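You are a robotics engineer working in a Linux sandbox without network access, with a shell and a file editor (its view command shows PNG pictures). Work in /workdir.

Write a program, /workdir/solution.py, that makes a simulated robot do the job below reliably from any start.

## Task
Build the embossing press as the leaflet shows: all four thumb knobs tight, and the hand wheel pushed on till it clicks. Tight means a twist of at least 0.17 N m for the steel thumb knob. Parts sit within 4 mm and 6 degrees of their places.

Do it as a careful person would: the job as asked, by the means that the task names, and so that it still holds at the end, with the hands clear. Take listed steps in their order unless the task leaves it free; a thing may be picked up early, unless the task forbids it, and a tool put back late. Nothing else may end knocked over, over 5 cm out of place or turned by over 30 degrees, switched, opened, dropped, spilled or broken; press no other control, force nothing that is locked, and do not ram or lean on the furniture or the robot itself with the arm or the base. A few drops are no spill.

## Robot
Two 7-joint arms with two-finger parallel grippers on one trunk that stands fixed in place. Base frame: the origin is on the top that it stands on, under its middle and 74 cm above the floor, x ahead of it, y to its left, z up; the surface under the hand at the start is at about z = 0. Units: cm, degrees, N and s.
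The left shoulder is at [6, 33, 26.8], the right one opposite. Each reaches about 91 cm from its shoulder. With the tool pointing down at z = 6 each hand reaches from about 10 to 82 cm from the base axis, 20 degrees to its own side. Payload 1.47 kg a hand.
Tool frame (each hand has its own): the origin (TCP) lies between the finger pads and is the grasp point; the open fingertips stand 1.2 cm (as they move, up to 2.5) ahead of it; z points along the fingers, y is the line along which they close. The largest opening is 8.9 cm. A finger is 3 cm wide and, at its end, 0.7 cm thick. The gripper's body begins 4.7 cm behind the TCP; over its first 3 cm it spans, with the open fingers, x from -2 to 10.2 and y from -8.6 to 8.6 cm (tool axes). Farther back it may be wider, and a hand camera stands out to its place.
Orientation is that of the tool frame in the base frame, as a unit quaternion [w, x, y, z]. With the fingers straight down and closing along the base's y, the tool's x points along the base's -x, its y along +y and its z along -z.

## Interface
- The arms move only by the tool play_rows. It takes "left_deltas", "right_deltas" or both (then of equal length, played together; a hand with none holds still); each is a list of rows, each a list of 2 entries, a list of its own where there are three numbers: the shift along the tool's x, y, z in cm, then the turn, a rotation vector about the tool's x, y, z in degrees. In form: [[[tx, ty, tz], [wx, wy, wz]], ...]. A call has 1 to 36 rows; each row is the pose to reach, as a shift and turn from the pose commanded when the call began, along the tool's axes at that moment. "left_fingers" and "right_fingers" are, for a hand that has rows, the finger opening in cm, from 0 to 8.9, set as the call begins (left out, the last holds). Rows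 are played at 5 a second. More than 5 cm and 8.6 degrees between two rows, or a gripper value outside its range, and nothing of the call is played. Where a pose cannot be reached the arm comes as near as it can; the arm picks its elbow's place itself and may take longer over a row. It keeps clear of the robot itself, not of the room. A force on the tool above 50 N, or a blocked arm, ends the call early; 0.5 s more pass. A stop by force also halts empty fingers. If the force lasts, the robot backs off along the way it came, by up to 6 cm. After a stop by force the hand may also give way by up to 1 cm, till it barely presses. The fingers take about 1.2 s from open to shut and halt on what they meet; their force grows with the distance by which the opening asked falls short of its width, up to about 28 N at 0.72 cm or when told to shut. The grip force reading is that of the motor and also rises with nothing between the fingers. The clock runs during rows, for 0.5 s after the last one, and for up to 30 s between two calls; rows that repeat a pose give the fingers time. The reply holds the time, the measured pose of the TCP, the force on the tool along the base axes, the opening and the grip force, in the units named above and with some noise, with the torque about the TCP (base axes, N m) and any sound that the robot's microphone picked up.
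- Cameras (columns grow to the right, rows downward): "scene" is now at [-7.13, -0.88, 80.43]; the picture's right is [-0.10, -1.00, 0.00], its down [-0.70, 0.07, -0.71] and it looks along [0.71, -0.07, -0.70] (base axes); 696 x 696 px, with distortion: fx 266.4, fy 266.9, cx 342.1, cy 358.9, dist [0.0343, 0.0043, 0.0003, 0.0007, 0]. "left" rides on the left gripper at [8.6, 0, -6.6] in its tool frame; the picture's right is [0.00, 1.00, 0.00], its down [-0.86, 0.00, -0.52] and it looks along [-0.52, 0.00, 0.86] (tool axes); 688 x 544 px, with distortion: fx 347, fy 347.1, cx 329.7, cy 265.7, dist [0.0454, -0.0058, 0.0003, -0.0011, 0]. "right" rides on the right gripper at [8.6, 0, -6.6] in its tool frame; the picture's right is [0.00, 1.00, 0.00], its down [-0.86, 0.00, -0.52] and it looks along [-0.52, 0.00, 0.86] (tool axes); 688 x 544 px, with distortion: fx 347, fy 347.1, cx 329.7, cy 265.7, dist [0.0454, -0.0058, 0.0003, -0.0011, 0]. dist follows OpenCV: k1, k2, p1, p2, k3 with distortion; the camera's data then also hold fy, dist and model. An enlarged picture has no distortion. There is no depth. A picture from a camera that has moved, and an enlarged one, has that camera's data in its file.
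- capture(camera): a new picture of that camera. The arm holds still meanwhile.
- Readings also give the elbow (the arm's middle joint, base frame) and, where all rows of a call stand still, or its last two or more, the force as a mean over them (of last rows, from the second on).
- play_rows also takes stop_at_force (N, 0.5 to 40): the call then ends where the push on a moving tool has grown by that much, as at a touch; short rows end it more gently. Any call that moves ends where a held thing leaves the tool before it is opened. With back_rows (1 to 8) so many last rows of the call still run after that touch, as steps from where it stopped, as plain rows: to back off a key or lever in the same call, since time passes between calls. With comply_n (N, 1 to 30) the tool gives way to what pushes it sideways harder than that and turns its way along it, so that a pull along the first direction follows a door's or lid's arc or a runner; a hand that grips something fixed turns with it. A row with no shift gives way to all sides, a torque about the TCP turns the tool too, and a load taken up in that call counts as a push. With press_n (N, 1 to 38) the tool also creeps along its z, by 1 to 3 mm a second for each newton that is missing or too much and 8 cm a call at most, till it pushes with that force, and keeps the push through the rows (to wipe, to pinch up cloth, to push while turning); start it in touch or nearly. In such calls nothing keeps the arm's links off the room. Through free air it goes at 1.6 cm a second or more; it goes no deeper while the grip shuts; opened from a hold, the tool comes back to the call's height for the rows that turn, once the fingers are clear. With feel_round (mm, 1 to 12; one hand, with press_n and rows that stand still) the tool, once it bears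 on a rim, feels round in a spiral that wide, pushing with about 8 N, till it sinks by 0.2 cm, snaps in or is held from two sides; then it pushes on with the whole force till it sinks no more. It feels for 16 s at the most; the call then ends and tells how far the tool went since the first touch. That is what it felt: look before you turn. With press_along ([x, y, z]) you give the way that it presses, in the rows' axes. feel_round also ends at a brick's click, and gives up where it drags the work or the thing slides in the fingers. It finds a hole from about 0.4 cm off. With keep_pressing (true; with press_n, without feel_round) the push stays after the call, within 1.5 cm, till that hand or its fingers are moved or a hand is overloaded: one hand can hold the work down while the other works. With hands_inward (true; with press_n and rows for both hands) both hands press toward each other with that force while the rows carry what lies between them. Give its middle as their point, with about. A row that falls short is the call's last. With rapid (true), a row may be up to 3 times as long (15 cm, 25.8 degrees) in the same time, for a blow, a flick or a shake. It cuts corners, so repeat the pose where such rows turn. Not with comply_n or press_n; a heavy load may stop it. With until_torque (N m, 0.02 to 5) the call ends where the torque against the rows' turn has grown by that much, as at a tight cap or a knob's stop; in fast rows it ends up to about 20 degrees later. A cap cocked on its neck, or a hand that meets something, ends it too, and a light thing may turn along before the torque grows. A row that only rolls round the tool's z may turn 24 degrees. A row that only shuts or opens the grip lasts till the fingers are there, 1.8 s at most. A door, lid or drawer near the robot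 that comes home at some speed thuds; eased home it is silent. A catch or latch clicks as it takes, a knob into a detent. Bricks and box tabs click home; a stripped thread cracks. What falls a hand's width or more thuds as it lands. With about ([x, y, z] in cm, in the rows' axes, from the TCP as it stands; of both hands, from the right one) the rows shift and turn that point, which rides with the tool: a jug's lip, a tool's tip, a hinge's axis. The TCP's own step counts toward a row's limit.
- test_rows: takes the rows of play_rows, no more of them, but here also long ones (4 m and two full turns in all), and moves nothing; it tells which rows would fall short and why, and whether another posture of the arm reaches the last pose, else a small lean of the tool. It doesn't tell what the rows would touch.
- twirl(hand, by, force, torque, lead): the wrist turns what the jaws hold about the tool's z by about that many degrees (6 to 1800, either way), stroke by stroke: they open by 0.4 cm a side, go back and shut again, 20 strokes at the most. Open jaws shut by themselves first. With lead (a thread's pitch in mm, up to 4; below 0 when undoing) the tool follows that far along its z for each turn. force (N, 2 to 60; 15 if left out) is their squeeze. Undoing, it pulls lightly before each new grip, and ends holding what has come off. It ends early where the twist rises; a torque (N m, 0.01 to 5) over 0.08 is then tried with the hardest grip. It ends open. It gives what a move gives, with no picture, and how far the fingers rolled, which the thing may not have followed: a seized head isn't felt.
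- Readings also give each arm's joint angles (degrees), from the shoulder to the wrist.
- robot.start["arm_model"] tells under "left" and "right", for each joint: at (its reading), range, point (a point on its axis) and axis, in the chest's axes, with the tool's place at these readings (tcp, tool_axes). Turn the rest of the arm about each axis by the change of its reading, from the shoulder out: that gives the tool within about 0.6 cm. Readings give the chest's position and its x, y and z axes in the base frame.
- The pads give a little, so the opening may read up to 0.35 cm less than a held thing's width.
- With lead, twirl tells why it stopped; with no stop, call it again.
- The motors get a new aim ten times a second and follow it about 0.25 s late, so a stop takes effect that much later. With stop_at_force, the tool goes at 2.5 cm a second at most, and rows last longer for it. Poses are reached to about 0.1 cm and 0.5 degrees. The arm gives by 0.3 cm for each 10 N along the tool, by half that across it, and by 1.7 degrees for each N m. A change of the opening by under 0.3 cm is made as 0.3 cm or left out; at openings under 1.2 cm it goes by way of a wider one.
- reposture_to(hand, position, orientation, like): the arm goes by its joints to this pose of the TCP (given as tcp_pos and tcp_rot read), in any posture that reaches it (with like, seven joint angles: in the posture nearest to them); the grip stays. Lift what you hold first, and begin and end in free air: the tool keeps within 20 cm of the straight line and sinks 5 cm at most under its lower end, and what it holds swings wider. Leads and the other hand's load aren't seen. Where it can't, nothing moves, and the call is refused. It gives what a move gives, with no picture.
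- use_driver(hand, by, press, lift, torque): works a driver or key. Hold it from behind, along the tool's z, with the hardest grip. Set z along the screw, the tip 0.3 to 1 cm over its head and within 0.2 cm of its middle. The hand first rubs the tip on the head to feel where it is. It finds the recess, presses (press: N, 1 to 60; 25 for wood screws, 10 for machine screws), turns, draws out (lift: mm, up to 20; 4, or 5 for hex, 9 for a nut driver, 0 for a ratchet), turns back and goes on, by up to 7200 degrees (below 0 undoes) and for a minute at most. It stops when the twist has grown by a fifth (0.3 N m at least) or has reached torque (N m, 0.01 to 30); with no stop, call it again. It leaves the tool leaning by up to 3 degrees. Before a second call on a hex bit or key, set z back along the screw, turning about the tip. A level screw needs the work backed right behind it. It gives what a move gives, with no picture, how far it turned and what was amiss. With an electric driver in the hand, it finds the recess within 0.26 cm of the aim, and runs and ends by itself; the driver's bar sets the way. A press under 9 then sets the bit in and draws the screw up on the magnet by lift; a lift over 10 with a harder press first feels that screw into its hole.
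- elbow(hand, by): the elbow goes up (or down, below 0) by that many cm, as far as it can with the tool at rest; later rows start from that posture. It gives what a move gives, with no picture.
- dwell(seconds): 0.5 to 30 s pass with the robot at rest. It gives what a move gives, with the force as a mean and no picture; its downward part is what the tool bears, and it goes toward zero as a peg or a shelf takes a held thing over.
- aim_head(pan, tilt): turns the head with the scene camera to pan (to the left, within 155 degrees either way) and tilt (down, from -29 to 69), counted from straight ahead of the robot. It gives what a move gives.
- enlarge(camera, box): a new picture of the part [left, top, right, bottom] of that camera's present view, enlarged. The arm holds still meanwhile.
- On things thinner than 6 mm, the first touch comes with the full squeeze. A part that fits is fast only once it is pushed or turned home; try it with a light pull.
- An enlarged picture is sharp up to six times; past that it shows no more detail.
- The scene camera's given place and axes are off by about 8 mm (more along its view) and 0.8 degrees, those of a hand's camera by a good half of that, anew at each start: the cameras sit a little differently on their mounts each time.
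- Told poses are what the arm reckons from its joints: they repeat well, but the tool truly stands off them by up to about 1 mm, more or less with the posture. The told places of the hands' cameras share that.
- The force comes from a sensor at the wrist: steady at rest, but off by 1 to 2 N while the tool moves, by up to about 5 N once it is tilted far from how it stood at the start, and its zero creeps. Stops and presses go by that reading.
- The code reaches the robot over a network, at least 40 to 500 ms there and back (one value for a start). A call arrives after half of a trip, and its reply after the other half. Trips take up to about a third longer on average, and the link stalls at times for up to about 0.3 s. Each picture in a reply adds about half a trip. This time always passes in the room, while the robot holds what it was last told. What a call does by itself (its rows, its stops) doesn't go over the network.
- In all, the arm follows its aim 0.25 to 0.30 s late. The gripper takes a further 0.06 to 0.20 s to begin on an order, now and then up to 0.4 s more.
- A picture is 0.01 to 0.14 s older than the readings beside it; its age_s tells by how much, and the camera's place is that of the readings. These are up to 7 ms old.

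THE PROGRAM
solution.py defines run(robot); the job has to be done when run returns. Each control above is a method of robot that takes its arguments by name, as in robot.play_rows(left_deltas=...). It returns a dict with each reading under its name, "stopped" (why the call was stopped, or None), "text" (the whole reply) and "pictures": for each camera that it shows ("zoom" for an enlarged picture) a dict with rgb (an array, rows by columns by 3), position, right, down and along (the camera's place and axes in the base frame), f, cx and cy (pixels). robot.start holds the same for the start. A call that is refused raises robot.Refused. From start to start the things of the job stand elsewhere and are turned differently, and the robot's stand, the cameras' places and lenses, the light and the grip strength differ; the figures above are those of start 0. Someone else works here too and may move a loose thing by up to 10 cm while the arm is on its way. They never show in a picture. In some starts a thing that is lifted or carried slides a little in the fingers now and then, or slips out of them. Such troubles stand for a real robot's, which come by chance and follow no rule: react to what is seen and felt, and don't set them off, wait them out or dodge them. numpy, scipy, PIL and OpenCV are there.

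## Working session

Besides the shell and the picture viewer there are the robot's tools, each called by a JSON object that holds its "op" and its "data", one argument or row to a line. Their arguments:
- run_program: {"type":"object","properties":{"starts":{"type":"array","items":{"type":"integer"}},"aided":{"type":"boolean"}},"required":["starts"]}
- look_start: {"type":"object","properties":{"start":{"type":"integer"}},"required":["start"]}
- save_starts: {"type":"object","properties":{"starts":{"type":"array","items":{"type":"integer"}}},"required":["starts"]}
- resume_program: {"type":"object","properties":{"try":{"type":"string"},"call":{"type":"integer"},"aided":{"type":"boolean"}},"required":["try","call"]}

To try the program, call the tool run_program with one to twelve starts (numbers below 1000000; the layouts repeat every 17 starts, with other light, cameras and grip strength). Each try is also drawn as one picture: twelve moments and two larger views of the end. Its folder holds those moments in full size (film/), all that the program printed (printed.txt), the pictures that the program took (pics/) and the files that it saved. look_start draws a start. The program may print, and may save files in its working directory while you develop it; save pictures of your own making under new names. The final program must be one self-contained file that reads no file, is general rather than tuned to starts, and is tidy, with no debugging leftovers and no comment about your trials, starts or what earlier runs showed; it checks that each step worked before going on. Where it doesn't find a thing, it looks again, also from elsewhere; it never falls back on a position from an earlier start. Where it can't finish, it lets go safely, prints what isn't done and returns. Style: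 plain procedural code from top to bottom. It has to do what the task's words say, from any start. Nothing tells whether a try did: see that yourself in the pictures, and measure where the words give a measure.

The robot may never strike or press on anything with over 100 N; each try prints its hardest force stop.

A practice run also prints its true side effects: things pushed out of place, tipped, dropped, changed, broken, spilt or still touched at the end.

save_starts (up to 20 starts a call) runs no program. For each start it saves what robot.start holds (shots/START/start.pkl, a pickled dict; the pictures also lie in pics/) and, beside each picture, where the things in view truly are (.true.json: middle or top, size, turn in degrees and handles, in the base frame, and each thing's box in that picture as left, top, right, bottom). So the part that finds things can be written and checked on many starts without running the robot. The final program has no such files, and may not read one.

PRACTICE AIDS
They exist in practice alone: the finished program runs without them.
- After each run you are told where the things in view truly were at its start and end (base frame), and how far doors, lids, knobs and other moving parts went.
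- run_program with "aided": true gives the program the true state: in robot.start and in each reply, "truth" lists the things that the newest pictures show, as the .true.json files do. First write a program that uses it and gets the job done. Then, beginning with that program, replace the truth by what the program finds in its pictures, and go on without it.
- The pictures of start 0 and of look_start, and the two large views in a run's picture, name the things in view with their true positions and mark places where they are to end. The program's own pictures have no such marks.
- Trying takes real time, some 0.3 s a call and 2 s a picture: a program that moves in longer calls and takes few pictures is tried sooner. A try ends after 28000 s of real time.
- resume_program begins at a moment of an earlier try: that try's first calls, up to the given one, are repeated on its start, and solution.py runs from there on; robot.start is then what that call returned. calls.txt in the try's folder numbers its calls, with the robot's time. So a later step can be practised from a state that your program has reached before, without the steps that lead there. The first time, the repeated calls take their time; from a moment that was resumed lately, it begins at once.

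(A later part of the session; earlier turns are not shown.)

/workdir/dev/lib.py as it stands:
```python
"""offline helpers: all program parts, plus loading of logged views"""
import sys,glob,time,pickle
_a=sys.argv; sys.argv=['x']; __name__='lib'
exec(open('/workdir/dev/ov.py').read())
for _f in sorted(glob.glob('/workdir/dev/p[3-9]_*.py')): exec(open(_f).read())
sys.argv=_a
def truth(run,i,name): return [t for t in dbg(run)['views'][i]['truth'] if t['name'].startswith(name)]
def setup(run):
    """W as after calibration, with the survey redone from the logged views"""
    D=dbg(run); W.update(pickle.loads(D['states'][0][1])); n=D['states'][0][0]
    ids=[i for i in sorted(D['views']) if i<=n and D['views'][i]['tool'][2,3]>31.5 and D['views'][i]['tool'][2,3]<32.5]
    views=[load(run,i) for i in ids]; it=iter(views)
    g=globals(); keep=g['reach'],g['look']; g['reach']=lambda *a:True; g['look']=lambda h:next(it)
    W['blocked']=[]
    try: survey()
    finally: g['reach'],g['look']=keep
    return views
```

```bash
cd /workdir/dev; cat p4_scene.py p5_grips.py
```

```text
# ---------------------------------------------------------------- the scene

def seat_pose(hand, kind, seat):
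    return W['base'][hand] @ frame(seat, SIDEWAYS if kind == 'hand wheel' else KIT[kind]['stand'])


def free_seats(kind):
    return [seat for seat in SEATS[kind] if not any((p['kind'], p['seat']) == (kind, seat) for p in W['parts'])]


def middle_of(kind, T):
    return apply(T, KIT[kind]['middle'])


def things(hand, but=None):
    """Kinds and poses of the base and of all the parts whose place is known, but one."""
    return [('base', W['base'][hand])] + [
        (p['kind'], p['pose'] if p['seat'] is None else seat_pose(hand, p['kind'], p['seat']))
        for p in W['parts'] if p is not but and not p['lost']]


def obstacles(hand, but=None):
    return solids_of(things(hand, but))


def overlap(kind, T, solids):
    return (distance(apply(T, KIT[kind]['skin']), solids) < .15).mean()


def find_base():
    """Unfolds both arms and looks for the press's base."""
    for y in (26, 14, 36):
        found = []
        for hand, side in HANDS.items():
            swing(hand, frame((51, y * side, 34), SCAN))
            set_fingers(hand, 8.9)
            found += search(look(hand), 'base')[:1]
        merit, T = max(found, key=lambda t: t[0], default=(0, None))
        if merit > .3:
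            T = frame((*T[:2, 3], MAT_Z + PLATE), turn(Z, turn_of(T)[2]))
            W.update(base={hand: T for hand in HANDS}, middle=T[1, 3])
            return
    raise Trouble('the base of the press was not found')


def calibrate(hand):
    """Measures the base from all round, and with it how the camera truly sits on the hand."""
    take_turn(hand)
    base, views = W['base'][hand], []
    for yaw, lean, height in ((180, -20 * HANDS[hand] * X, 20), (90, 0 * X, 18), (180, 16 * Y, 18), (270, 0 * X, 18),
                              (180, -18 * Y, 20), (180, 10 * HANDS[hand] * X, 26)):
        if swing(hand, frame(base[:3, 3] + height * turn(lean, 1)[:, 2], turn(lean, 1) @ upright(yaw))):
            views.append(look(hand))
    leeway = [.5, .5, .5, .6, .6, .6, .3] + [2, 2, .01, .001, .001, 5] + [.04] * 3 * len(views)
    x = np.zeros(len(leeway))

    def guess(x):
        return [corrected(dict(view, told=frame(slip) @ view['told']), x[:7])
                for view, slip in zip(views, x[13:].reshape(-1, 3))], base @ nudge(x[7:13])

    def misfits(x):
        cameras, T = guess(x)
        return np.concatenate([misfit(camera, T, match) for camera, match in zip(cameras, matches)])

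    matches = []
    for view in views:
        start = colour_match(view, 'base', base, 45)[1]
        T, _ = max((fit([view], 'base', frame((dx, dy, 0)) @ start, (1, 1, 1, .5, .5, 2), .7)
                    for dx in (-.8, 0, .8) for dy in (-.8, 0, .8)), key=lambda t: t[1])
        matches.append(match_edges(view, KIT['base'], T, .12))
    for reach in (2, 1, .5):
        x = adjust(x, leeway, misfits, reach)
    for reach in (.35, .25, .17, .12, .1, .08):
        cameras, T = guess(x)
        matches = [match_edges(camera, KIT['base'], T, reach) for camera in cameras]
        x = adjust(x, leeway, misfits, reach)
    if (abs(misfits(x)) < .06).sum() < .4 * sum(match['count'] for match in matches):
        raise Trouble('the base of the press could not be measured')
    W['mount'][hand], W['base'][hand] = x[:7], guess(x)[1]


def take_stock(views):
    """Notes the parts that the views show lying on the mat; tells how many of each kind are missing."""
    W['parts'], missing = [], {kind: len(seats) for kind, seats in SEATS.items()}
    found = [(merit, kind, T) for view in views for kind in SEATS for merit, T in search(view, kind, obstacles('left'))]
    for merit, kind, T in sorted(found, key=lambda t: -t[0]):
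        if merit > .2 and missing[kind] and overlap(kind, T, obstacles('left')) < .3:
            W['parts'].append(dict(kind=kind, pose=T, seat=None, lost=False))
            missing[kind] -= 1
    return missing


def fence_in(views):
    """Measures the mat's board, and notes what else the arms keep off: the table, the leaflet and the wall."""
    corners = np.array([ground(view, pixel, MAT_Z) for view in views for pixel in mat_outline(view)[:, 0]])
    (x0, y0, _), (x1, y1, _) = corners.min(0) - .5, corners.max(0) + .5
    leaflet = moved(frame((x0 - 1, W['middle'], 0), turn(Y, -32)), [box(-20, 0, -40, 40, 0, 32)])
    W['board'] = box(x0, x1, y0, y1, -3, MAT_Z)
    W['fences'] = [box(x0, x1, y0, y1, -3, MAT_Z + .1), box(0, 100, -100, 100, -9, .1),
                   box(-30, 100, y1 + 19, y1 + 40, 0, 100)] + leaflet


def survey():
    """Looks over the mat, from more and more places till every part is found."""
    views = []
    for places in ([('left', 51, 22), ('right', 51, 22)], [('left', 46, 4)], [('left', 45, 31), ('right', 45, 31)]):
        for hand, x, y in places:
            reach(hand, frame((x, W['middle'] + y * HANDS[hand], 32), SCAN), 8.9)
            views.append(look(hand))
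        missing = take_stock(views)
        if not any(missing.values()):
            break
    fence_in(views[:2])
    for T in [part['pose'] for part in W['parts'] if 'roller' in part['kind']]:
        W['parts'] += [dict(kind='cradle', pose=resting('cradle', T[:3, :3] @ SIDEWAYS.T, apply(T, end * Z)), seat=None,
                            lost=False) for end in (-7.85, 7.85)]
    for kind, count in missing.items():
        W['parts'] += [dict(kind=kind, pose=frame((50, W['middle'], 0)), seat=None, lost=True) for _ in range(count)]


# ---------------------------------------------------------------- parts that were moved or have fallen

def look_round(place):
    """Close views of a place from above and from all sides."""
    hand = 'left' if place[1] > W['middle'] else 'right'
    take_turn(hand)
    x, y, views = np.clip(place[0], 35, 60), W['middle'] + np.clip(place[1] - W['middle'], -42, 40), []
    for shift, lean, yaw in ((-6, -18, 0), (0, 0, 100), (0, 0, 20), (0, 0, -60), (0, 0, -140)):
        if swing(hand, frame((max(x + shift, 36 - lean / 5), y, 21), turn(Y, lean) @ upright(180 + yaw * HANDS[hand]))):
            if opening(hand) < 8.5:
                set_fingers(hand, 8.9)
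            views.append(look(hand))
    if not views:
        raise Trouble(f'the {hand} arm does not move')
    return hand, views


def all_in_place(hand, views, but=None):
    """Checks the loose parts that the views show well; those that are gone count as lost."""
    gone = []
    for part in W['parts']:
        kind, T = part['kind'], part['pose']
        if kind in SEATS and part is not but and part['seat'] is None and not (part['lost'] or part.get('fresh')):
            cover, points = obstacles(hand, part), apply(T, KIT[kind]['skin'])
            good = [view for view in views if norm(view['camera'][:3, 3] - T[:3, 3]) < 32
                    and in_sight(view, points, cover).mean() > .8]
            if good:
                there, share = fit(good, kind, T, ON_MAT, .35, cover)
                gone += [part] * int(share < .4 or gap(there, T)[0] > .6)
    for part in gone:
        part['lost'] = True
    return not gone


def credit(kind, T, solids):
    """What speaks for a pose besides its edges: a part neither floats nor sinks in.

    A knob on the mat mirrors it and shows few edges, while elsewhere any clutter may look like one.
    """
    points = apply(T, KIT[kind]['skin'])
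    gaps = distance(points, solids + W['fences'][:2])
    on_mat = abs(points[:, 2].min() - MAT_Z) < .2 and distance(points, W['fences'][:1]).min() < .2
    return -.15 * (gaps.min() > .2) - .3 * ((gaps < -.5).mean() > .1) + (kind == 'thumb knob') * (.12 if on_mat else -.05)


def spot(hand, views, part, place):
    """The likeliest pose of a lost part, with a merit: where it was or belongs, else on the mat, else beside it."""
    kind, known, found = part['kind'], things(hand), []
    hints = [part['pose']] + [seat_pose(hand, kind, seat) for seat in free_seats(kind)]
    for beyond in (None, 0., .4, 1.):
        guesses = hints if beyond is None else guess_poses(views, kind, place, known, beyond)
        if guesses and kind == 'thumb knob' and beyond in (0, 1):
            guesses += [resting(kind, turn(Z, yaw) @ turn(X, tilt), middle_of(kind, guesses[0]), MAT_Z * (1 - beyond))
                        for tilt in (55, 90) for yaw in range(0, 360, 30)]
        if guesses:
            T, share = locate(views, kind, guesses, solids_of(known) + [W['board']])
            found.append((T, (share + credit(kind, T, solids_of(known))) * (overlap(kind, T, solids_of(known)) < .6)))
            if found[-1][1] > .68:
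                break
    return max(found, key=lambda t: t[1])


def note(hand, part, T):
    """Notes where a part was seen; on its seat it counts as mounted, a knob or the wheel only when made fast."""
    kind = part['kind']
    lowest = apply(T, KIT[kind]['skin'])[:, 2].min()
    for floor in (0, MAT_Z):
        if abs(lowest - floor) < .25:
            axes = turn(Z, np.degrees(np.arctan2(T[1, 0], T[0, 0]))) if angle(T[:3, 2], Z) < 4 else T[:3, :3]
            T = resting(kind, axes, middle_of(kind, T), floor)
    part.update(pose=T, lost=False, fresh=True)
    for seat in free_seats(kind):
        if alike(kind, T, seat_pose(hand, kind, seat), .35, 5) and part.get('fast', kind not in FASTENED):
            part['seat'] = seat


def find(part):
    """Looks for a lost part where it was last, then ever farther from there."""
    kind, last = part['kind'], middle_of(part['kind'], part['pose'])[:2]
    tiles = [np.array([x, W['middle'] + y]) for x in (38, 56) for y in (-44, -22, 0, 22, 44)]
    places = [last] + sorted(tiles, key=lambda tile: norm(tile - last))
    for _ in range(len(places) + 3):
        place = places.pop(0) if places else last
        hand, views = look_round(place)
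        all_in_place(hand, views)
        T, share = spot(hand, views, part, place)
        if share > .45 and norm(middle_of(kind, T)[:2] - place) > 9:
            part['pose'] = T
            places.insert(0, middle_of(kind, T)[:2])
        elif share > .6:
            return note(hand, part, T)
    raise Trouble(f'the {kind} was not found')


# ---------------------------------------------------------------- choosing how to hold a part

# How a part is held for mounting, as it stands: the middle of the fingertips, the tool's yaws, the part's width there,
# and how much wider the fingers are to go round it and to let it go.
GRIPS = {
    'lower block': ((0, 0, 1.7), [0], 2.2, 2., 1.),
    'steel roller': ((0, -1, -.9), [90, 270], 2.8, 1.8, 1.),
    'feed table': ((0, 0, 2.7), [90], 5.6, 2., .5),
    'tall block': ((0, 0, 1.9), [0], 2.2, 2., 1.),
    'rubber roller': ((0, -2, -.9), [90, 270], 2.8, 1.8, 1.),
    'pressure block': ((0, 0, .3), [90], 7.2, 1.6, 1.),
    'bridge': ((0, 0, 1.4), [90], 2., 2.4, 1.5),
    'thumb knob': ((0, 0, .55), [0], 2.42, 1.6, .8),
    'gear guard': ((0, -.5, 6), [90, 270], 5.2, 2., .6),
    'hand wheel': ((0, 0, 1.3), [0], 5.56, 2., 1.5),
}
ROUND = [turn(Z, a) @ X for a in range(0, 360, 30)]


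def block_pinches(height):
    return ([((0, 0, height / 2), X, 7.2)] + [((x, 0, height / 2), Y, 2.2) for x in (0, -2.4, 2.4)]
            + [((x, 0, height / 2), Z, height) for x in (-2, 2)])


# Where else a part may be pinched, to turn it upright or to move it: the middle, the line of closing and the width.
PINCHES = {
    'lower block': block_pinches(2.6),
    'steel roller': [((0, 0, z), way, 2.8) for z in (-1, -4, 2) for way in ROUND[:6]],
    'feed table': [((0, y, 3.3), X, 5.6) for y in (0, -3.5, 3.5)] + [((0, y, 1.2), X, 2) for y in (0, -2.8, 2.8)]
                  + [((0, 0, 1.2), Y, 8)] + [((x, y, 4.1), Y, .6) for x in (0, -1.5, 1.5) for y in (-5.5, 5.5)]
                  + [((x, y, 3.3), Z, .4) for x in (-2.3, 2.3) for y in (0, -2.5, 2.5)],
    'tall block': block_pinches(3.4),
    'rubber roller': [((0, 0, z), way, 2.8) for z in (-1, -4, 2) for way in ROUND[:6]],
    'pressure block': block_pinches(1.2),
    'bridge': [((0, y, 2.3), X, 2) for y in (0, -2.5, 2.5)] + [((0, 0, 2.3), Y, 7.9)]
              + [((0, y, .4), X, 7.2) for y in (0, -6, 6)],
    'thumb knob': [((0, 0, z), way, 2.42) for z in (1.15, .85, 1.45) for way in ROUND[:6]] + [((0, 0, .85), Z, 1.7)],
    'gear guard': [((0, 0, z), X, 5.2) for z in (4, 6.5, 1.5)] + [((x, 0, z), Y, 2.8) for x in (-2, 2) for z in (4, 6.5)],
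    'hand wheel': [((0, 0, z), way, 5.56) for z in (2.1, 1.6, 2.6) for way in ROUND[:6]] + [((0, 0, 1.45), Z, 2.9)],
}

# How a part can lie: which way of its own points down, from how far off it settles so, and how good that is.
BLOCK_RESTS = [(-Z, 20, 2), (Y, 20, 1), (-Y, 20, 1), (Z, 5, 0)]
RESTS = {
    'lower block': BLOCK_RESTS,
    'steel roller': [(way, 15, 2) for way in ROUND],
    'feed table': [(-Z, 10, 2), (Z, 5, 0)] + [(.865 * way - .502 * Z, 35, 1) for way in ROUND[::3]],
    'tall block': BLOCK_RESTS,
    'rubber roller': [(way, 15, 2) for way in ROUND],
    'pressure block': [(-Z, 30, 2), (Z, 30, 2), (Y, 5, 0), (-Y, 5, 0)],
    'bridge': [(-Z, 40, 2)] + [(.707 * (way + Z), 18, 1) for way in (X, -X)],
    'thumb knob': [(-Z, 20, 2), (Z, 5, 0)] + [(way, 15, 1) for way in ROUND],
    'gear guard': [(-Z, 6, 2)] + [(way, 30, 1) for way in ROUND[::3]],
    'hand wheel': [(-Z, 20, 2), (Z, 5, 0)] + [(way, 8, 1) for way in ROUND],
}


def clearance(T, width, solids, shifts=(0 * Z,)):
    """The least room, up to 1 cm, round the hand at the pose and shifted from there."""
    least, middles = 1., np.array([F[:3, 3] for _, F, _ in solids])
    for shift in shifts:
        there = frame(shift) @ T
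        close = distance(middles, moved(there, gripper(width))) < [norm(half) + 1 for _, _, half in solids]
        points = apply(there, hand_skin(round(width, 1)))
        least = min(least, distance(points, [solid for solid, is_close in zip(solids, close) if is_close]).min())
        if least < 0:
            break
    return least


def room_for(T, width, wide, solids):
    """The room round the hand as it comes along its axis with the fingers wide, shuts them and rises."""
    if any(near(T, blocked, 2.5, 12) for blocked in W['blocked']) or clearance(T, width + .3, solids) < .08:
        return 0.
    back = -T[:3, 2]
    shifts = [way * back for way in (0, 1.5, 3, 5, 6.5)] + [6.5 * back + 3 * Z, 6.5 * back + 7 * Z]
    return clearance(T, wide, solids, shifts)


def reachable(hand, T):
    """Whether the arm gets to the pose and over it, off its joints' ends and with room for its links."""
    low, high = np.transpose(W['arms'][hand]['range'])
    for goal in (T, aloft(T @ frame(-6.5 * Z))):
        joints = posture(hand, goal)
        within = (joints > low + 12).all() and (joints < high - 12).all() and joints[3] > 30 and joints[5] > 10
        if not (within and near(arm_pose(hand, joints), goal, .5, 2) and roomy(hand, joints)):
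            return False
    return True


def hands_for(part):
    return sorted(HANDS, key=lambda hand: HANDS[hand] * (W['middle'] - part['pose'][1, 3]))


def awkward(T):
    return angle(T[:3, 2], -Z) / 30 + norm(turn_of(T[:3, :3] @ HOME.T)) / 400


def mounting_grip(part, seat):
    """The grip for mounting with the most room for the fingers and the easiest pose of the wrist, if there is one."""
    kind, options, solids = part['kind'], [], obstacles('left') + W['fences']
    tips, yaws, width, wider, looser = GRIPS[kind]
    for spin in range(0, 360, max(10, KIT[kind]['repeat'])):
        for yaw in yaws:
            T = part['pose'] @ frame(axes=turn(Z, spin) @ KIT[kind]['stand'].T)
            T = T @ frame(tips + fingertip(width) * Z, upright(yaw))
            for extra in (wider, wider / 2) if angle(T[:3, 2], -Z) < 62 else ():
                room = room_for(T, width, width + extra, solids)
                merit = min(room, .8) + .3 * extra / wider - awkward(T) - .02 * np.sign(seat[1] or 1) * T[1, 0]
                if room > .2:
                    options.append((merit - (kind == 'gear guard' and yaw == 270), T, extra))
    for hand in ['left'] if kind == 'hand wheel' else hands_for(part):
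        for _, T, extra in sorted(options, key=lambda t: -t[0]):
            if reachable(hand, T):
                return dict(hand=hand, held=inv(T) @ part['pose'], width=width, wide=width + extra, loose=width + looser)
    return None


def ways_to_rest(kind, held, width):
    """How a part held so can be set on the mat: (merit, the tool's tilt and height), the best first."""
    found, points, hand_points = [], apply(held, KIT[kind]['skin']), hand_skin(round(width + .3, 1))
    for down, tolerance, rank in RESTS[kind]:
        down = held[:3, :3] @ down
        axis = np.cross(Z, down) + 1e-9
        for lean in (0, tolerance / 2, tolerance):
            tilt = max(0, angle(down, Z) - lean)
            if tilt < 66:
                axes = HOME @ turn(axis / norm(axis), -tilt)
                height = -(points @ axes[2]).min()
                if height + (hand_points @ axes[2]).min() > .2:
                    found.append((10 * rank - lean / 20 - tilt / 40, frame((MAT_Z + height) * Z, axes)))
    return sorted(found, key=lambda t: -t[0])


def free_place(hand, part, held, width, T):
    """Turns and shifts the tool's pose T to where the part that it holds has the most room on the mat, if anywhere.

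    A part that is not upright should show its top to the left or right: from there the arm can lean in for it.
    """
    _, board, half = W['board']
    places = apply(board, [(x, y, 0) for x in spread(half[0] - 4, 2) for y in spread(half[1] - 4, 2)]) * (1, 1, 0)
    places = places[(places[:, 1] - W['middle']) * HANDS[hand] > -12]
    points, solids, options = KIT[part['kind']]['skin'], obstacles(hand, part), []
    points = points[::len(points) // 80 + 1]
    for yaw in range(-135, 180, 45):
        turned = frame(axes=turn(Z, yaw)) @ T
        turned = frame(-middle_of(part['kind'], turned @ held) * (1, 1, 0)) @ turned
        spread_out = (places[:, None] + apply(turned @ held, points)).reshape(-1, 3)
        rooms = distance(spread_out, solids).reshape(len(places), -1).min(1)
        rooms *= (distance(spread_out * (1, 1, 0), [W['board']]) < 0).reshape(len(places), -1).all(1)
        merits = np.minimum(rooms, 6) - norm(places - (48, W['middle'] + 20 * HANDS[hand], 0), axis=1) / 25
        merits += 3 * abs((turned @ held)[1, 2]) - abs(yaw) / 200
        options += [(merits[k], frame(places[k]) @ turned) for k in np.argsort(-merits)[:12] if rooms[k] > 1.2]
    unreachable = []
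    for _, goal in sorted(options, key=lambda t: -t[0]):
        shifts = [0 * Z, 3 * Z, 7 * Z, -3 * goal[:3, 2], -6 * goal[:3, 2]]
        if not any(near(goal, other, 10, 5) for other in unreachable) and clearance(goal, width + 1, solids + W['fences'][2:], shifts) > .6:
            if reachable(hand, goal):
                return goal
            unreachable.append(goal)
    return None


def resting_place(hand, part, held, width):
    """The tool's pose that sets the part down as well as may be, if there is one."""
    for _, T in ways_to_rest(part['kind'], held, width)[:4]:
        goal = free_place(hand, part, held, width, T)
        if goal is not None:
            return goal
    return None


def pinches(part):
    """The tool's poses and widths that pinch the part from above without touching the table or the mat, with a merit."""
    for middle, way, width in PINCHES[part['kind']]:
        middle, way = apply(part['pose'], middle), part['pose'][:3, :3] @ way
        for y in (way, -way) if abs(way[2]) < .8 else ():
            for lean in range(-60, 61, 10):
                z = turn(y, lean) @ (y * y[2] - Z) / norm(y[:2])
                for side in (0, -.6, .6, -1.1, 1.1):
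                    for depth in (1.6, 1., .6, .3):
                        T = frame(middle, np.stack([np.cross(y, z), y, z], 1)) @ frame((side, 0, depth - fingertip(width)))
                        tips = apply(T, [(a, b * (width / 2 + .7), fingertip(width)) for a in (-1.5, 1.5) for b in (-1, 1)])
                        if distance(tips, W['fences']).min() > .08 and z[2] < -.45:
                            yield min(depth, 1) - abs(side) / 3 - norm(middle - middle_of(part['kind'], part['pose'])) / 8, T, width


def turning_grip(part):
    """The grip from which the part can be set down in a free place most nearly upright, if there is one."""
    options, solids = [], obstacles('left') + W['fences']
    for merit, T, width in pinches(part):
        rests = ways_to_rest(part['kind'], inv(T) @ part['pose'], width)
        if rests:
            options.append((merit + rests[0][0] - awkward(T), T, width, rests[0][1]))
    failed = []
    for _, T, width, rest in sorted(options, key=lambda t: -t[0]):
        held, wide = inv(T) @ part['pose'], min(width + 1.4, 8.9)
        if not any(near(T, other, 3, 4) for other in failed) and room_for(T, width, wide, solids) > .2:
            for hand in hands_for(part):
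                if reachable(hand, T) and free_place(hand, part, held, width, rest) is not None:
                    return dict(hand=hand, held=held, width=width, wide=wide, loose=min(width + 1, 8.9))
            failed.append(T)
    return None
```

```bash
cd /workdir/dev; cat p6_steps.py; cat g6.py n1.py
```

```text
# ---------------------------------------------------------------- picking up and setting down

def hand_pose(part):
    """Where the tool is when it holds the part as it lies."""
    return part['pose'] @ inv(part['held'])


def holding(hand, part):
    return loaded(hand) and abs(opening(hand) - part['width'] + .15) < .45


def take(hand, part):
    """Shuts the fingers on the part, after a look from nearby and another from the last place; tells whether it is held."""
    kind, trusted = part['kind'], part.pop('fresh', False)
    if not reach(hand, hand_pose(part) @ frame(-6.5 * Z), part['wide']):
        W['blocked'].append(hand_pose(part))
        return False
    view, cover = look(hand), obstacles(hand, part)
    T, share = fit([view], kind, part['pose'], ON_MAT, .25 if trusted else .5, cover)
    if share > .55:
        part['pose'] = T
    elif trusted and share < .25:
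        W['blocked'].append(hand_pose(part))
    if share < (.25 if trusted else .55) or not all_in_place(hand, [view], part):
        return False
    goal = hand_pose(part)
    move(hand, goal @ frame(-4.5 * Z))
    if feel(hand, goal, 5):
        W['blocked'].append(goal)
    else:
        T, share = fit([look(hand)], kind, part['pose'], ON_MAT, .35, cover)
        if trusted or (share > .5 and alike(kind, T, part['pose'], .3, 6)):
            set_fingers(hand, part['width'] - .9)
            if holding(hand, part):
                return True
            W['blocked'].append(goal)
            set_fingers(hand, part['wide'])
    move(hand, goal @ frame(-6.5 * Z), step=1.5)
    return False


def lift(hand, part):
    """Lifts the part gently off what it lies on; gives the TCP's height at which it clears the press."""
    if not rise(hand, 3, step=1, stop_at_force=12):
        raise Miss('the part is stuck')
    lowest = apply(part['held'], KIT[part['kind']]['skin']) @ np.c_[Z, -W['aim'][hand][2, :3]]
    return W['base'][hand][2, 3] + POST_TOP + 2.5 + max(2.5, lowest.max())


def see_in_hand(hand, part, view):
    """Measures how the part lies in the fingers; tells whether it was seen there."""
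    T, cover = view['tool'], obstacles(hand, part)
    pose, share = fit([view], part['kind'], T @ part['held'], (.03, .03, .005, .05, .05, .3), .17, cover, T[:3, :3])
    slides = [(0, 0, 0)] + [(x, z, 0) for x, z in ((.6, 0), (-.6, 0), (0, .6), (0, 1.2))]
    for x, z, tilt in slides + [(0, 0, tilt) for tilt in (-12, 12, -25, 25)]:
        start = T @ frame((x, 0, z), turn(Y, tilt)) @ part['held']
        other, better = fit([view], part['kind'], start, (.5, .05, .5, 1, 10, 1), .35, cover, T[:3, :3])
        if better > share + .08:
            pose, share = other, better
        if share > .7:
            break
    if share > .45:
        part['held'] = inv(T) @ pose
    return share > .45


def release(hand, part):
    """Opens the fingers and draws back; the part counts as lost till it is seen again."""
    part.update(pose=tool(hand) @ part['held'], lost=True)
    set_fingers(hand, part['loose'])
    move(hand, W['aim'][hand] @ frame((-7 if W['aim'][hand][2, 2] < -.9 else -5) * Z), step=1.5)


def set_down(hand, part):
    """Puts the held part on a free place of the mat, as nearly upright as the grip allows, or else back where it lay."""
    lift(hand, part)
    height = HIGH + max(0, norm(apply(part['held'], KIT[part['kind']]['skin']), axis=1).max() - 4)
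    if not move(hand, aloft(W['aim'][hand], height), stop_at_force=12):
        raise Miss('the part is stuck')
    see_in_hand(hand, part, look(hand))
    goal = resting_place(hand, part, part['held'], part['width'])
    goal = hand_pose(part) if goal is None else goal
    if not (swing(hand, aloft(goal, height), height) and move(hand, raised(goal, 4))):
        raise Miss('the place to set the part down was not reached')
    feel(hand, raised(goal, -.8), 4, [(0, 1.4)])
    release(hand, part)


def clear_hand(hand, part):
    """Empties the hand after an attempt that went wrong."""
    for _ in range(2):
        W['aim'][hand] = tool(hand)
        if loaded(hand) and not part['lost']:
            try:
                set_down(hand, part)
            except Miss as miss:
                print(f"{part['kind']}: {miss}")
    if not part['lost']:
        W['aim'][hand] = tool(hand)
        if loaded(hand):
            feel(hand, raised(tool(hand), -tool(hand)[2, 3]), 4)
        release(hand, part)


# ---------------------------------------------------------------- mounting

# How far over its seat a part first meets what guides it, and how far over it the fingers have to stop.
ENTRY = {'lower block': 9.5, 'steel roller': 2.1, 'feed table': 1.6, 'tall block': 6.9, 'rubber roller': 2.1,
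         'pressure block': 3.5, 'bridge': 2.3, 'thumb knob': 1.5, 'gear guard': 1.6, 'hand wheel': 1.25}
STOP = {'lower block': .75, 'feed table': .6, 'thumb knob': .9}
LEVEL = SIDEWAYS @ upright(90) @ turn(Z, -30)


def way_in(kind):
    """The line along which a part goes onto its seat, in the frame of the press's base."""
    return Y if kind == 'hand wheel' else Z


def over_seat(hand, kind, seat, T):
    """How far out along its way in the pose is, and how far beside that line."""
    offset = apply(inv(W['base'][hand]), T[:3, 3]) - seat
    return offset @ way_in(kind), norm(np.cross(offset, way_in(kind)))


def height_over(hand, part, seat):
    return over_seat(hand, part['kind'], seat, tool(hand) @ part['held'])[0]


def started(hand, part, seat):
    """Whether a knob or the wheel already sits on the end of its post or shaft."""
    out, beside = over_seat(hand, part['kind'], seat, part['pose'])
    askew = angle(part['pose'][:3, 2], way_in(part['kind']))
    return part['kind'] in FASTENED and out < ENTRY[part['kind']] - .1 and beside < .35 and askew < 6


def held_goal(hand, part, seat, height, like=None):
    """The tool's pose that holds the part at that height over its seat, turned as nearly as may be like given axes."""
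    kind, like = part['kind'], W['aim'][hand][:3, :3] if like is None else like
    past_gears = -.4 * Y * (kind == 'gear guard' and height > ENTRY[kind] + .45)
    S = seat_pose(hand, kind, seat + height * way_in(kind) + past_gears)
    spins = range(0, 360, KIT[kind]['repeat'] if KIT[kind]['repeat'] > 30 else 1)
    return max((S @ frame(axes=turn(Z, spin)) @ inv(part['held']) for spin in spins),
               key=lambda T: np.trace(T[:3, :3].T @ like))


def line_up(hand, part, seat, heights):
    """Brings the held part nearer to its seat, measuring it and the base at each height."""
    kind = part['kind']
    for height in heights:
        if not move(hand, held_goal(hand, part, seat, height)):
            raise Miss('the way to the seat is blocked')
        view = look(hand)
        if not holding(hand, part) or not see_in_hand(hand, part, view):
            raise Miss('the part is not in the fingers as it was taken')
        cover = solids_of(things(hand, part)[1:] + [(kind, view['tool'] @ part['held'])])
        W['base'][hand] = fit([view], 'base', W['base'][hand], (.03, .03, .003, .001, .001, .02), .17, cover)[0]
        last = held_goal(hand, part, seat, STOP.get(kind, 0))
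        askew = kind in FASTENED and angle(part['held'][:3, 2], -Z) > 5
        if askew or clearance(last, part['loose'], obstacles(hand, part) + W['fences']) < -.15:
            raise Miss('the part has slid too far in the fingers')


def lower(hand, part, seat, touch=6):
    """Lowers the part onto what guides it and on to its seat, feeling round where it gets no farther."""
    entry, stop = ENTRY[part['kind']], STOP.get(part['kind'], 0)
    end = stop or -.3
    move(hand, held_goal(hand, part, seat, entry + .4))
    for _ in range(5):
        before = height_over(hand, part, seat)
        feel(hand, held_goal(hand, part, seat, end), touch, [(0, .8), (entry - end - .4, 99)])
        if height_over(hand, part, seat) > max(stop + .25, before - .3):
            press(hand, 6, feel_round=2, press_along=(-W['aim'][hand][2, :3]).tolist())
        if height_over(hand, part, seat) < stop + .25:
            return True
    return False


def check_seat(hand, part, seat):
    """Looks whether the part that was let go sits on its seat; in doubt it stays lost, for a closer look."""
    kind, view, cover = part['kind'], look(hand), obstacles(hand, part)
    place = seat_pose(hand, kind, seat)[:3, 3]
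    fits = [fit([view], kind, frame(place + out * way_in(kind), part['pose'][:3, :3]), (.08, .08, .08, .5, .5, 20), .17,
                cover, part['pose'][:3, :3]) for out in (0, .5, 1)]
    T, share = fits[0]
    if share > .45 and share > max(other for _, other in fits[1:]):
        note(hand, part, T)


def slide_on(hand, part, seat):
    """Sets the part over its posts or pins, or into its notches."""
    entry, height = ENTRY[part['kind']], lift(hand, part)
    if not travel(hand, held_goal(hand, part, seat, entry + 2.5, HOME + .3 * W['aim'][hand][:3, :3]), height):
        raise Miss('the way to the press is blocked')
    for heights in ((entry + 2.5, entry + .5), (entry + .5,), (entry + .5,)):
        line_up(hand, part, seat, heights)
        if lower(hand, part, seat):
            release(hand, part)
            return check_seat(hand, part, seat)
        rise(hand, entry + .5 - height_over(hand, part, seat), step=1)
    raise Miss('the part does not go down')


def start_thread(hand, part, seat):
    """Turns the knob on under a light push till it holds against a light pull."""
    for _ in range(3):
        way = 120 + HANDS[hand] * reading(hand, 'joint angles')[6]
        roll = [[[0, 0, 0], [0, 0, a]] for a in np.linspace(0, max(way, 10), 21)[1:]]
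        act('play_rows', press_n=4, comply_n=2, about=part['held'][:3, 3].tolist(), **{hand + '_deltas': roll})
        W['aim'][hand] = tool(hand)
        if feel(hand, raised(tool(hand), .5), 4, [(0, 9)]):
            return
        if not lower(hand, part, seat, 4):
            break
        set_fingers(hand, part['loose'])
        play(hand, [W['aim'][hand] @ frame(axes=turn(Z, a)) for a in np.linspace(0, -240, 31)[1:]])
        set_fingers(hand, part['width'] - .9)
    raise Miss('the thread does not catch')


def screw_on(hand, part, seat):
    """Sets the knob on its post, starts its thread, takes a new grip right over the post and twirls it tight."""
    if not started(hand, part, seat):
        height = lift(hand, part)
        like = upright(min(330, 310 - HANDS[hand] * bearing(hand, seat_pose(hand, 'thumb knob', seat) @ frame(axes=HOME))))
        if not travel(hand, held_goal(hand, part, seat, 4, like), height):
            raise Miss('the way to the press is blocked')
        line_up(hand, part, seat, (4, 2))
        if not lower(hand, part, seat, 4):
            raise Miss('the knob does not go onto its post')
    start_thread(hand, part, seat)
    height, tips = height_over(hand, part, seat), GRIPS['thumb knob'][0][2] + fingertip(part['width'])
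    set_fingers(hand, part['loose'])
    part['held'] = frame(tips * Z, HOME)
    move(hand, held_goal(hand, part, seat, height), step=1)
    mind_elbow(hand)
    for _ in range(5):
        part['fast'] = 'torque asked' in act('twirl', hand=hand, by=1440, force=15, torque=.25, lead=1.25)['text']
        W['aim'][hand] = tool(hand)
        if part['fast'] or height_over(hand, part, seat) < -.4:
            break
    release(hand, part)
    check_seat(hand, part, seat)


def push_on(hand, part, seat):
    """Pushes the hand wheel onto the end of the rubber roller till it clicks."""
    lift(hand, part)
    if not swing(hand, raised(held_goal(hand, part, seat, 4.5, LEVEL), 12)):
        raise Miss('the way to the press is blocked')
    line_up(hand, part, seat, (4.5, 1.8))
    W['clicked'] = False
    feel(hand, held_goal(hand, part, seat, 0), 6, [(0, 9)])
    press(hand, 16, comply_n=4)
    if height_over(hand, part, seat) > .8:
        press(hand, 16, feel_round=3)
    if height_over(hand, part, seat) > .8:
        move(hand, W['aim'][hand] @ frame(-3 * Z), step=1)
        raise Miss('the wheel does not go onto the shaft')
    if not W['clicked']:
        press(hand, 38, comply_n=4)
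    part['fast'] = W['clicked']
    release(hand, part)
    check_seat(hand, part, seat)


def push_home(hand, part, seat):
    """Pushes the wheel that sits loosely on the shaft home with the shut fingers."""
    goal = frame(seat_pose(hand, 'hand wheel', seat + (2.9 + fingertip(1.5)) * Y)[:3, 3], LEVEL)
    part['lost'] = True
    if reach(hand, goal @ frame(-3.5 * Z), 1.5):
        feel(hand, goal, 5, [(0, 9)])
        press(hand, 38)
        part.update(fast=True, pose=frame(-over_seat(hand, 'hand wheel', seat, part['pose'])[0] * Y) @ part['pose'])
        move(hand, goal @ frame(-3.5 * Z), step=1)


# ---------------------------------------------------------------- the job

def plan(kind, seat):
    """The next part to take and the grip for it: to mount it, else to turn it upright or to make room round it."""
    loose = [part for part in W['parts'] if part['seat'] is None and part['kind'] in SEATS]
    target = seat_pose('left', kind, seat)[:3, 3]
    for wanted in sorted((p for p in loose if p['kind'] == kind), key=lambda p: norm(p['pose'][:3, 3] - target)):
        grip = mounting_grip(wanted, seat)
        if grip:
            return wanted, grip, True
        points = apply(wanted['pose'], KIT[kind]['skin'])
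        gaps = [distance(points, solids_of([(p['kind'], p['pose'])])).min() - 9 * (p is wanted) for p in loose]
        for part in [loose[k] for k in np.argsort(gaps)[:4] if gaps[k] < 6]:
            grip = (part is wanted or part.get('moved for') is not wanted) and turning_grip(part)
            if grip:
                part['moved for'] = wanted
                return part, grip, False
    raise Trouble(f'the {kind} lies where it cannot be gripped')


def attempt(kind, seat):
    """One try at a step, or at what has to come before it."""
    for part in W['parts']:
        if part['kind'] == kind == 'hand wheel' and started('left', part, seat):
            return push_home('left', part, seat)
    part, grip, to_mount = plan(kind, seat)
    part.update(grip)
    hand = part['hand']
    try:
        if not take(hand, part):
            part['lost'] = True
        elif to_mount:
            {'thumb knob': screw_on, 'hand wheel': push_on}.get(kind, slide_on)(hand, part, seat)
        else:
            set_down(hand, part)
    except Miss as miss:
        print(f"{part['kind']}: {miss}")
        clear_hand(hand, part)


def find_lost():
    while any(part['lost'] for part in W['parts']):
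        find(next(part for part in W['parts'] if part['lost']))


def build():
    for kind, seats in SEATS.items():
        for seat in seats:
            W['blocked'] = []
            find_lost()
            for _ in range(10):
                if seat in free_seats(kind):
                    attempt(kind, seat)
                    find_lost()
            if seat in free_seats(kind):
                raise Trouble(f'the {kind} does not go on')


def run(robot):
    start = robot.start
    W.update(robot=robot, reading=start, mount={hand: np.zeros(7) for hand in HANDS}, mat={}, parts=[], fences=[],
             clicked=False, middle=0, arms=start['arm_model'], chest=frame(start['chest position'], np.transpose(start['chest axes'])))
    W['shoulder'] = {hand: apply(W['chest'], W['arms'][hand]['point'][0]) for hand in HANDS}
    W['aim'] = {hand: tool(hand) for hand in HANDS}
    try:
        find_base()
        for hand in HANDS:
            calibrate(hand)
        survey()
        build()
        print('The press is built.')
    except Trouble as trouble:
        print(f'Stopped: {trouble}. Not mounted:', ', '.join(kind for kind in SEATS for _ in free_seats(kind)))
    for hand in HANDS:
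        park(hand)
import sys; A=sys.argv[1:]; sys.argv=sys.argv[:1]
exec(open('/workdir/dev/g3.py').read())
rng=np.random.default_rng(int(A[0])); base=[]
for run in ('017_start22','017_start30','017_start26'):
    W.clear(); setup(run); base.append(pickle.dumps({k:v for k,v in W.items()}))
steps=[(k,s) for k,ss in SEATS.items() for s in ss]
EXTRA={'thumb knob':[.82*X-.57*Z],'hand wheel':[.68*X-.73*Z],'feed table':[.707*Y-.707*Z]}
for it in range(int(A[1])):
    W.clear(); W.update(pickle.loads(base[it%3])); k=rng.integers(len(steps))
    if len(A)>2: k=rng.choice([i for i,s in enumerate(steps) if A[2] in s[0]])
    def nearest(kind,seat): return min((p for p in W['parts'] if p['kind']==kind and p['seat'] is None),key=lambda p:norm(p['pose'][:3,3]-seat_pose('left',kind,seat)[:3,3]))
    for kind,seat in steps[:k]: nearest(kind,seat)['seat']=seat
    kind,seat=steps[k]; part=nearest(kind,seat); solids=obstacles('left',part); o=middle_of(kind,part['pose'])
    downs=[r[0] for r in RESTS[kind]][:6]+EXTRA.get(kind,[])
    for _ in range(3000):
        d=downs[rng.integers(len(downs))]; d=d/norm(d); ax=np.cross(d,-Z)+1e-9*Y
        R=turn(Z,rng.normal(0,25)+180*rng.integers(2) if kind not in FASTENED else rng.uniform(0,360))@turn(ax/norm(ax),angle(d,-Z))
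        if 'roller' in kind: R=turn(Z,rng.normal(0,15))@SIDEWAYS
        T=resting(kind,R,o+rng.normal(0,3.5,3)); P=apply(T,KIT[kind]['skin'])
        if distance(P,solids).min()>0 and distance(np.array([middle_of(kind,T)*(1,1,0)]),[W['board']])[0]<-1.5: break
    else: continue
    part['pose']=T; t=time.process_time()
    others=[p for p in W['parts'] if p is not part and p['kind']==kind and p['seat'] is None]
    fake=tuple(apply(inv(W['base']['left']),T[:3,3])); out=[]
    for _ in range(8):
        fake=tuple(apply(inv(W['base']['left']),part['pose'][:3,3]))
        try: p,grip,mount=plan(kind,fake)
        except Trouble: out.append('STUCK'); break
        G=p['pose']@inv(grip['held']); s=f"{'' if p is part else p['kind']} {grip['hand'][0]} w{grip['width']} t{angle(G[:3,2],-Z):.0f}"
        if mount: out.append(s+(' ok' if p is part else ' STUCK-other')); break
        goal=resting_place(grip['hand'],p,grip['held'],grip['width'])
        if goal is None: out.append('NOPLACE'); break
        p['pose']=settle_rest(p['kind'],goal@grip['held']); out.append(s+f">{angle(p['pose'][:3,2],Z):.0f}")
    else: out.append('LOOP')
    print(it,round(W['middle']),k,kind,(middle_of(kind,T)-(0,W['middle'],0))[:2].round(),'up',T[:3,2].round(1),' |'.join(out),f'{time.process_time()-t:.0f}s',flush=True)
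exec(open('/workdir/dev/lib.py').read())
for run in sys.argv[1:]:
    vs=setup(run); _,b,h=W['board']
    print(run,len(vs),'middle',round(W['middle'],1),'board',(b[:3,3]-h-(0,W['middle'],0))[:2],(b[:3,3]+h-(0,W['middle'],0))[:2],sum(p['lost'] for p in W['parts']),flush=True)
    if run[-2:] not in ('17','22','26'): continue
    for kind,seats in SEATS.items():
        for seat in seats:
            t=time.time(); part,grip,ok=plan(kind,seat); t=time.time()-t; part.update(grip); hand=part['hand']; T=hand_pose(part)
            W['aim'][hand]=T
            like=LEVEL if kind=='hand wheel' else upright(min(330, 310 - HANDS[hand] * bearing(hand, seat_pose(hand, 'thumb knob', seat) @ frame(axes=HOME)))) if kind=='thumb knob' else HOME+.3*T[:3,:3]
            G=held_goal(hand,part,seat,STOP.get(kind,0),like)
            print(f"  {kind:15} {ok} {hand:5} rel {turn_of(T[:3,:3]@HOME.T).round()} wide {part['wide']:.1f} room {room_for(T,part['width'],part['wide'],obstacles('left')+W['fences']):.2f} j {posture(hand,T).round()} seat: rel {turn_of(G[:3,:3]@HOME.T).round()} clear {clearance(G,part['loose'],obstacles(hand,part)+W['fences']):.2f} j {posture(hand,G).round()} {t:.1f}s")
            part['seat']=seat
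```

```bash
cd /workdir/dev; cat lib.py | head -60; cat g3.py | head -30; (timeout 280 python3 n1.py 017_start22 > /tmp/n1.txt 2>&1; cat /tmp/n1.txt | cut -c1-220)
```

```text
"""offline helpers: all program parts, plus loading of logged views"""
import sys,glob,time,pickle
_a=sys.argv; sys.argv=['x']; __name__='lib'
exec(open('/workdir/dev/ov.py').read())
for _f in sorted(glob.glob('/workdir/dev/p[3-9]_*.py')): exec(open(_f).read())
sys.argv=_a
def truth(run,i,name): return [t for t in dbg(run)['views'][i]['truth'] if t['name'].startswith(name)]
def setup(run):
    """W as after calibration, with the survey redone from the logged views"""
    D=dbg(run); W.update(pickle.loads(D['states'][0][1])); n=D['states'][0][0]
    ids=[i for i in sorted(D['views']) if i<=n and D['views'][i]['tool'][2,3]>31.5 and D['views'][i]['tool'][2,3]<32.5]
    views=[load(run,i) for i in ids]; it=iter(views)
    g=globals(); keep=g['reach'],g['look']; g['reach']=lambda *a:True; g['look']=lambda h:next(it)
    W['blocked']=[]
    try: survey()
    finally: g['reach'],g['look']=keep
    return views
exec(open('/workdir/dev/lib.py').read())
def settle_rest(kind,T):
    d=-T[2,:3]; down=min(RESTS[kind],key=lambda r:angle(r[0]/norm(r[0]),d))[0]; down=down/norm(down)
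    w=T[:3,:3]@down; ax=np.cross(w,-Z)+1e-9
    return resting(kind,turn(ax/norm(ax),angle(w,-Z))@T[:3,:3],middle_of(kind,T))
def chain(kind,seat):
    out=[]
    for _ in range(6):
        try: part,grip,mount=plan(kind,seat)
        except Trouble as e: return out+['STUCK']
        T=part['pose']@inv(grip['held'])
        s=f"{'' if part['kind']==kind else part['kind']} {grip['hand'][0]} w{grip['width']} t{angle(T[:3,2],-Z):.0f}"
        if mount: return out+[s+' MOUNT']
        goal=resting_place(grip['hand'],part,grip['held'],grip['width'])
        if goal is None: return out+[s+' NOPLACE']
        part['pose']=settle_rest(part['kind'],goal@grip['held'])
        out.append(s+f">t{angle(goal[:3,2],-Z):.0f} pt{angle(part['pose'][:3,2],Z):.0f}")
    return out+['LOOP']
if __name__=='lib' and len(sys.argv)>1:
  for f in sys.argv[1:]:
    for start,call,seat,w in pickle.load(open(f'/workdir/v/cases{f}.pkl','rb')):
        W.clear(); W.update(pickle.loads(w) if isinstance(w,bytes) else w); W['blocked']=[]; part=W['parts'][-1]; t=time.process_time()
        for p in W['parts'][:-1]:
            if p['kind']==part['kind'] and p['seat'] is None: p['kind2']=1
        W['parts']=[p for p in W['parts'] if not p.get('kind2')]
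        head=f"{start} {call} {part['kind']} {middle_of(part['kind'],part['pose']).round(0)-(0,round(W['middle']),0)} down{(-part['pose'][2,:3]).round(1)}"
        print(head,' |'.join(chain(part['kind'],seat)),f'{time.process_time()-t:.0f}s',flush=True)
017_start22 2 middle -6.7 board [ 30.72 -41.17] [62.33 38.55] 0
  lower block     True right rel [ 0.  0. -0.] wide 4.2 room 1.00 j [ 12.  20.  -5. 122.   3.  38.   6.] seat: rel [-0. -0. -0.] clear 0.32 j [ 27.   2.   0. 143.   0.  35.  27.] 0.1s
  lower block     True left  rel [0. 0. 0.] wide 4.2 room 1.00 j [ 25.  26.   0. 112.  -0.  42.  25.] seat: rel [-0. -0.  0.] clear 0.32 j [ 42.  14.   0. 126.  -0.  39.  42.] 0.1s
  steel roller    True right rel [ -0.  -0. -90.] wide 4.6 room 0.90 j [ 12.   3. -16. 147.   2.  30.  85.] seat: rel [  0.  -0. -90.] clear 0.99 j [ 35.  10.   0. 136.   0.  34. 125.] 0.7s
  feed table      True left  rel [ -0.  -0. -90.] wide 7.6 room 1.00 j [ 33.  38.   0.  92.   0.  51. -56.] seat: rel [  0.  -0. -90.] clear 0.26 j [ 52.  18.   0. 120.  -0.  42. -38.] 0.1s
  feed table      True right rel [ -0.  -0. -90.] wide 7.6 room 1.00 j [ 19.  26.   0. 111.  -0.  43. 109.] seat: rel [  0.  -0. -90.] clear 0.26 j [ 33.  14.   0. 125.  -0.  40. 123.] 0.2s
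  tall block      True right rel [0. 0. 0.] wide 4.2 room 1.00 j [ 12.  19. -12. 123.   6.  38.  -4.] seat: rel [-0. -0. -0.] clear 0.71 j [ 27.  -1.   0. 142.   0.  39.  27.] 0.1s
  tall block      True left  rel [0. 0. 0.] wide 4.2 room 1.00 j [ 19.  23.   0. 117.  -0.  40.  19.] seat: rel [-0. -0.  0.] clear 0.71 j [ 42.  12.  -0. 125.  -0.  43.  42.] 0.1s
  rubber roller   True right rel [ -0.  -0. -90.] wide 4.6 room 0.90 j [ 12.  -9. -20. 160.  -7.  29.  88.] seat: rel [  0.  -0. -90.] clear 1.00 j [ 34.   4.  -0. 136.   0.  40. 124.] 0.6s
  pressure block  True right rel [ 0. -0. 90.] wide 8.8 room 0.75 j [  12.   23.  -19.  123.   13.   36. -105.] seat: rel [-0. -0. 90.] clear 0.80 j [ 27.  -2.  -0. 141.   0.  41. -63.] 0.1s
  pressure block  True left  rel [ -0.  -0. -90.] wide 8.8 room 0.75 j [ 12.  23.  -0. 122.   0.  35. -78.] seat: rel [  0.  -0. -90.] clear 0.80 j [ 42.  11.   0. 125.  -0.  44. -48.] 0.1s
  bridge          True left  rel [ -0.   0. -90.] wide 4.4 room 0.75 j [ 30.  -3.  -0. 154.   0.  29. -59.] seat: rel [  0.  -0. -90.] clear 1.00 j [ 48.  17.   0. 110.  -0.  52. -42.] 0.1s
  thumb knob      True left  rel [-0.  0. 11.] wide 4.0 room 0.55 j [ 32.  16.   0. 130.  -0.  34.  43.] seat: rel [-0. -0. 74.] clear 1.00 j [ 55.  25.  -0.  97.  -0.  58. 130.] 0.6s
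  thumb knob      True left  rel [-0.  0. 12.] wide 4.0 room 0.55 j [ 26.  12.   0. 136.   0.  32.  37.] seat: rel [-0. -0. 78.] clear 1.00 j [ 51.  31.   0.  88.  -0.  61. 130.] 0.5s
  thumb knob      True left  rel [ 0. -0. -6.] wide 4.0 room 0.55 j [ 19.   9.  -0. 140.  -0.  30.  12.] seat: rel [-0. -0. 86.] clear 1.00 j [ 44.   4.   0. 127.  -0.  49. 130.] 0.4s
  thumb knob      True left  rel [ -0.  -0. -14.] wide 4.0 room 0.55 j [ 12.   7.  -1. 143.   0.  29.  -3.] seat: rel [-0. -0. 90.] clear 1.00 j [ 40.  10.  -0. 118.  -0.  51. 130.] 0.4s
  gear guard      True right rel [ -0.   0. -90.] wide 7.2 room 1.00 j [ 12.  19. -27. 118.  12.  45.  67.] seat: rel [  0.  -0. -90.] clear 0.41 j [ 23.  -5.  -0. 144.   0.  41. 113.] 0.1s
  hand wheel      True left  rel [  0.   0. -15.] wide 7.6 room 1.00 j [ 12.  20.  -6. 124.   4.  37. -11.] seat: rel [-81. -47. -47.] clear -0.18 j [  12.   35.   -8.  136.   97.   93. -140.] 0.3s
```

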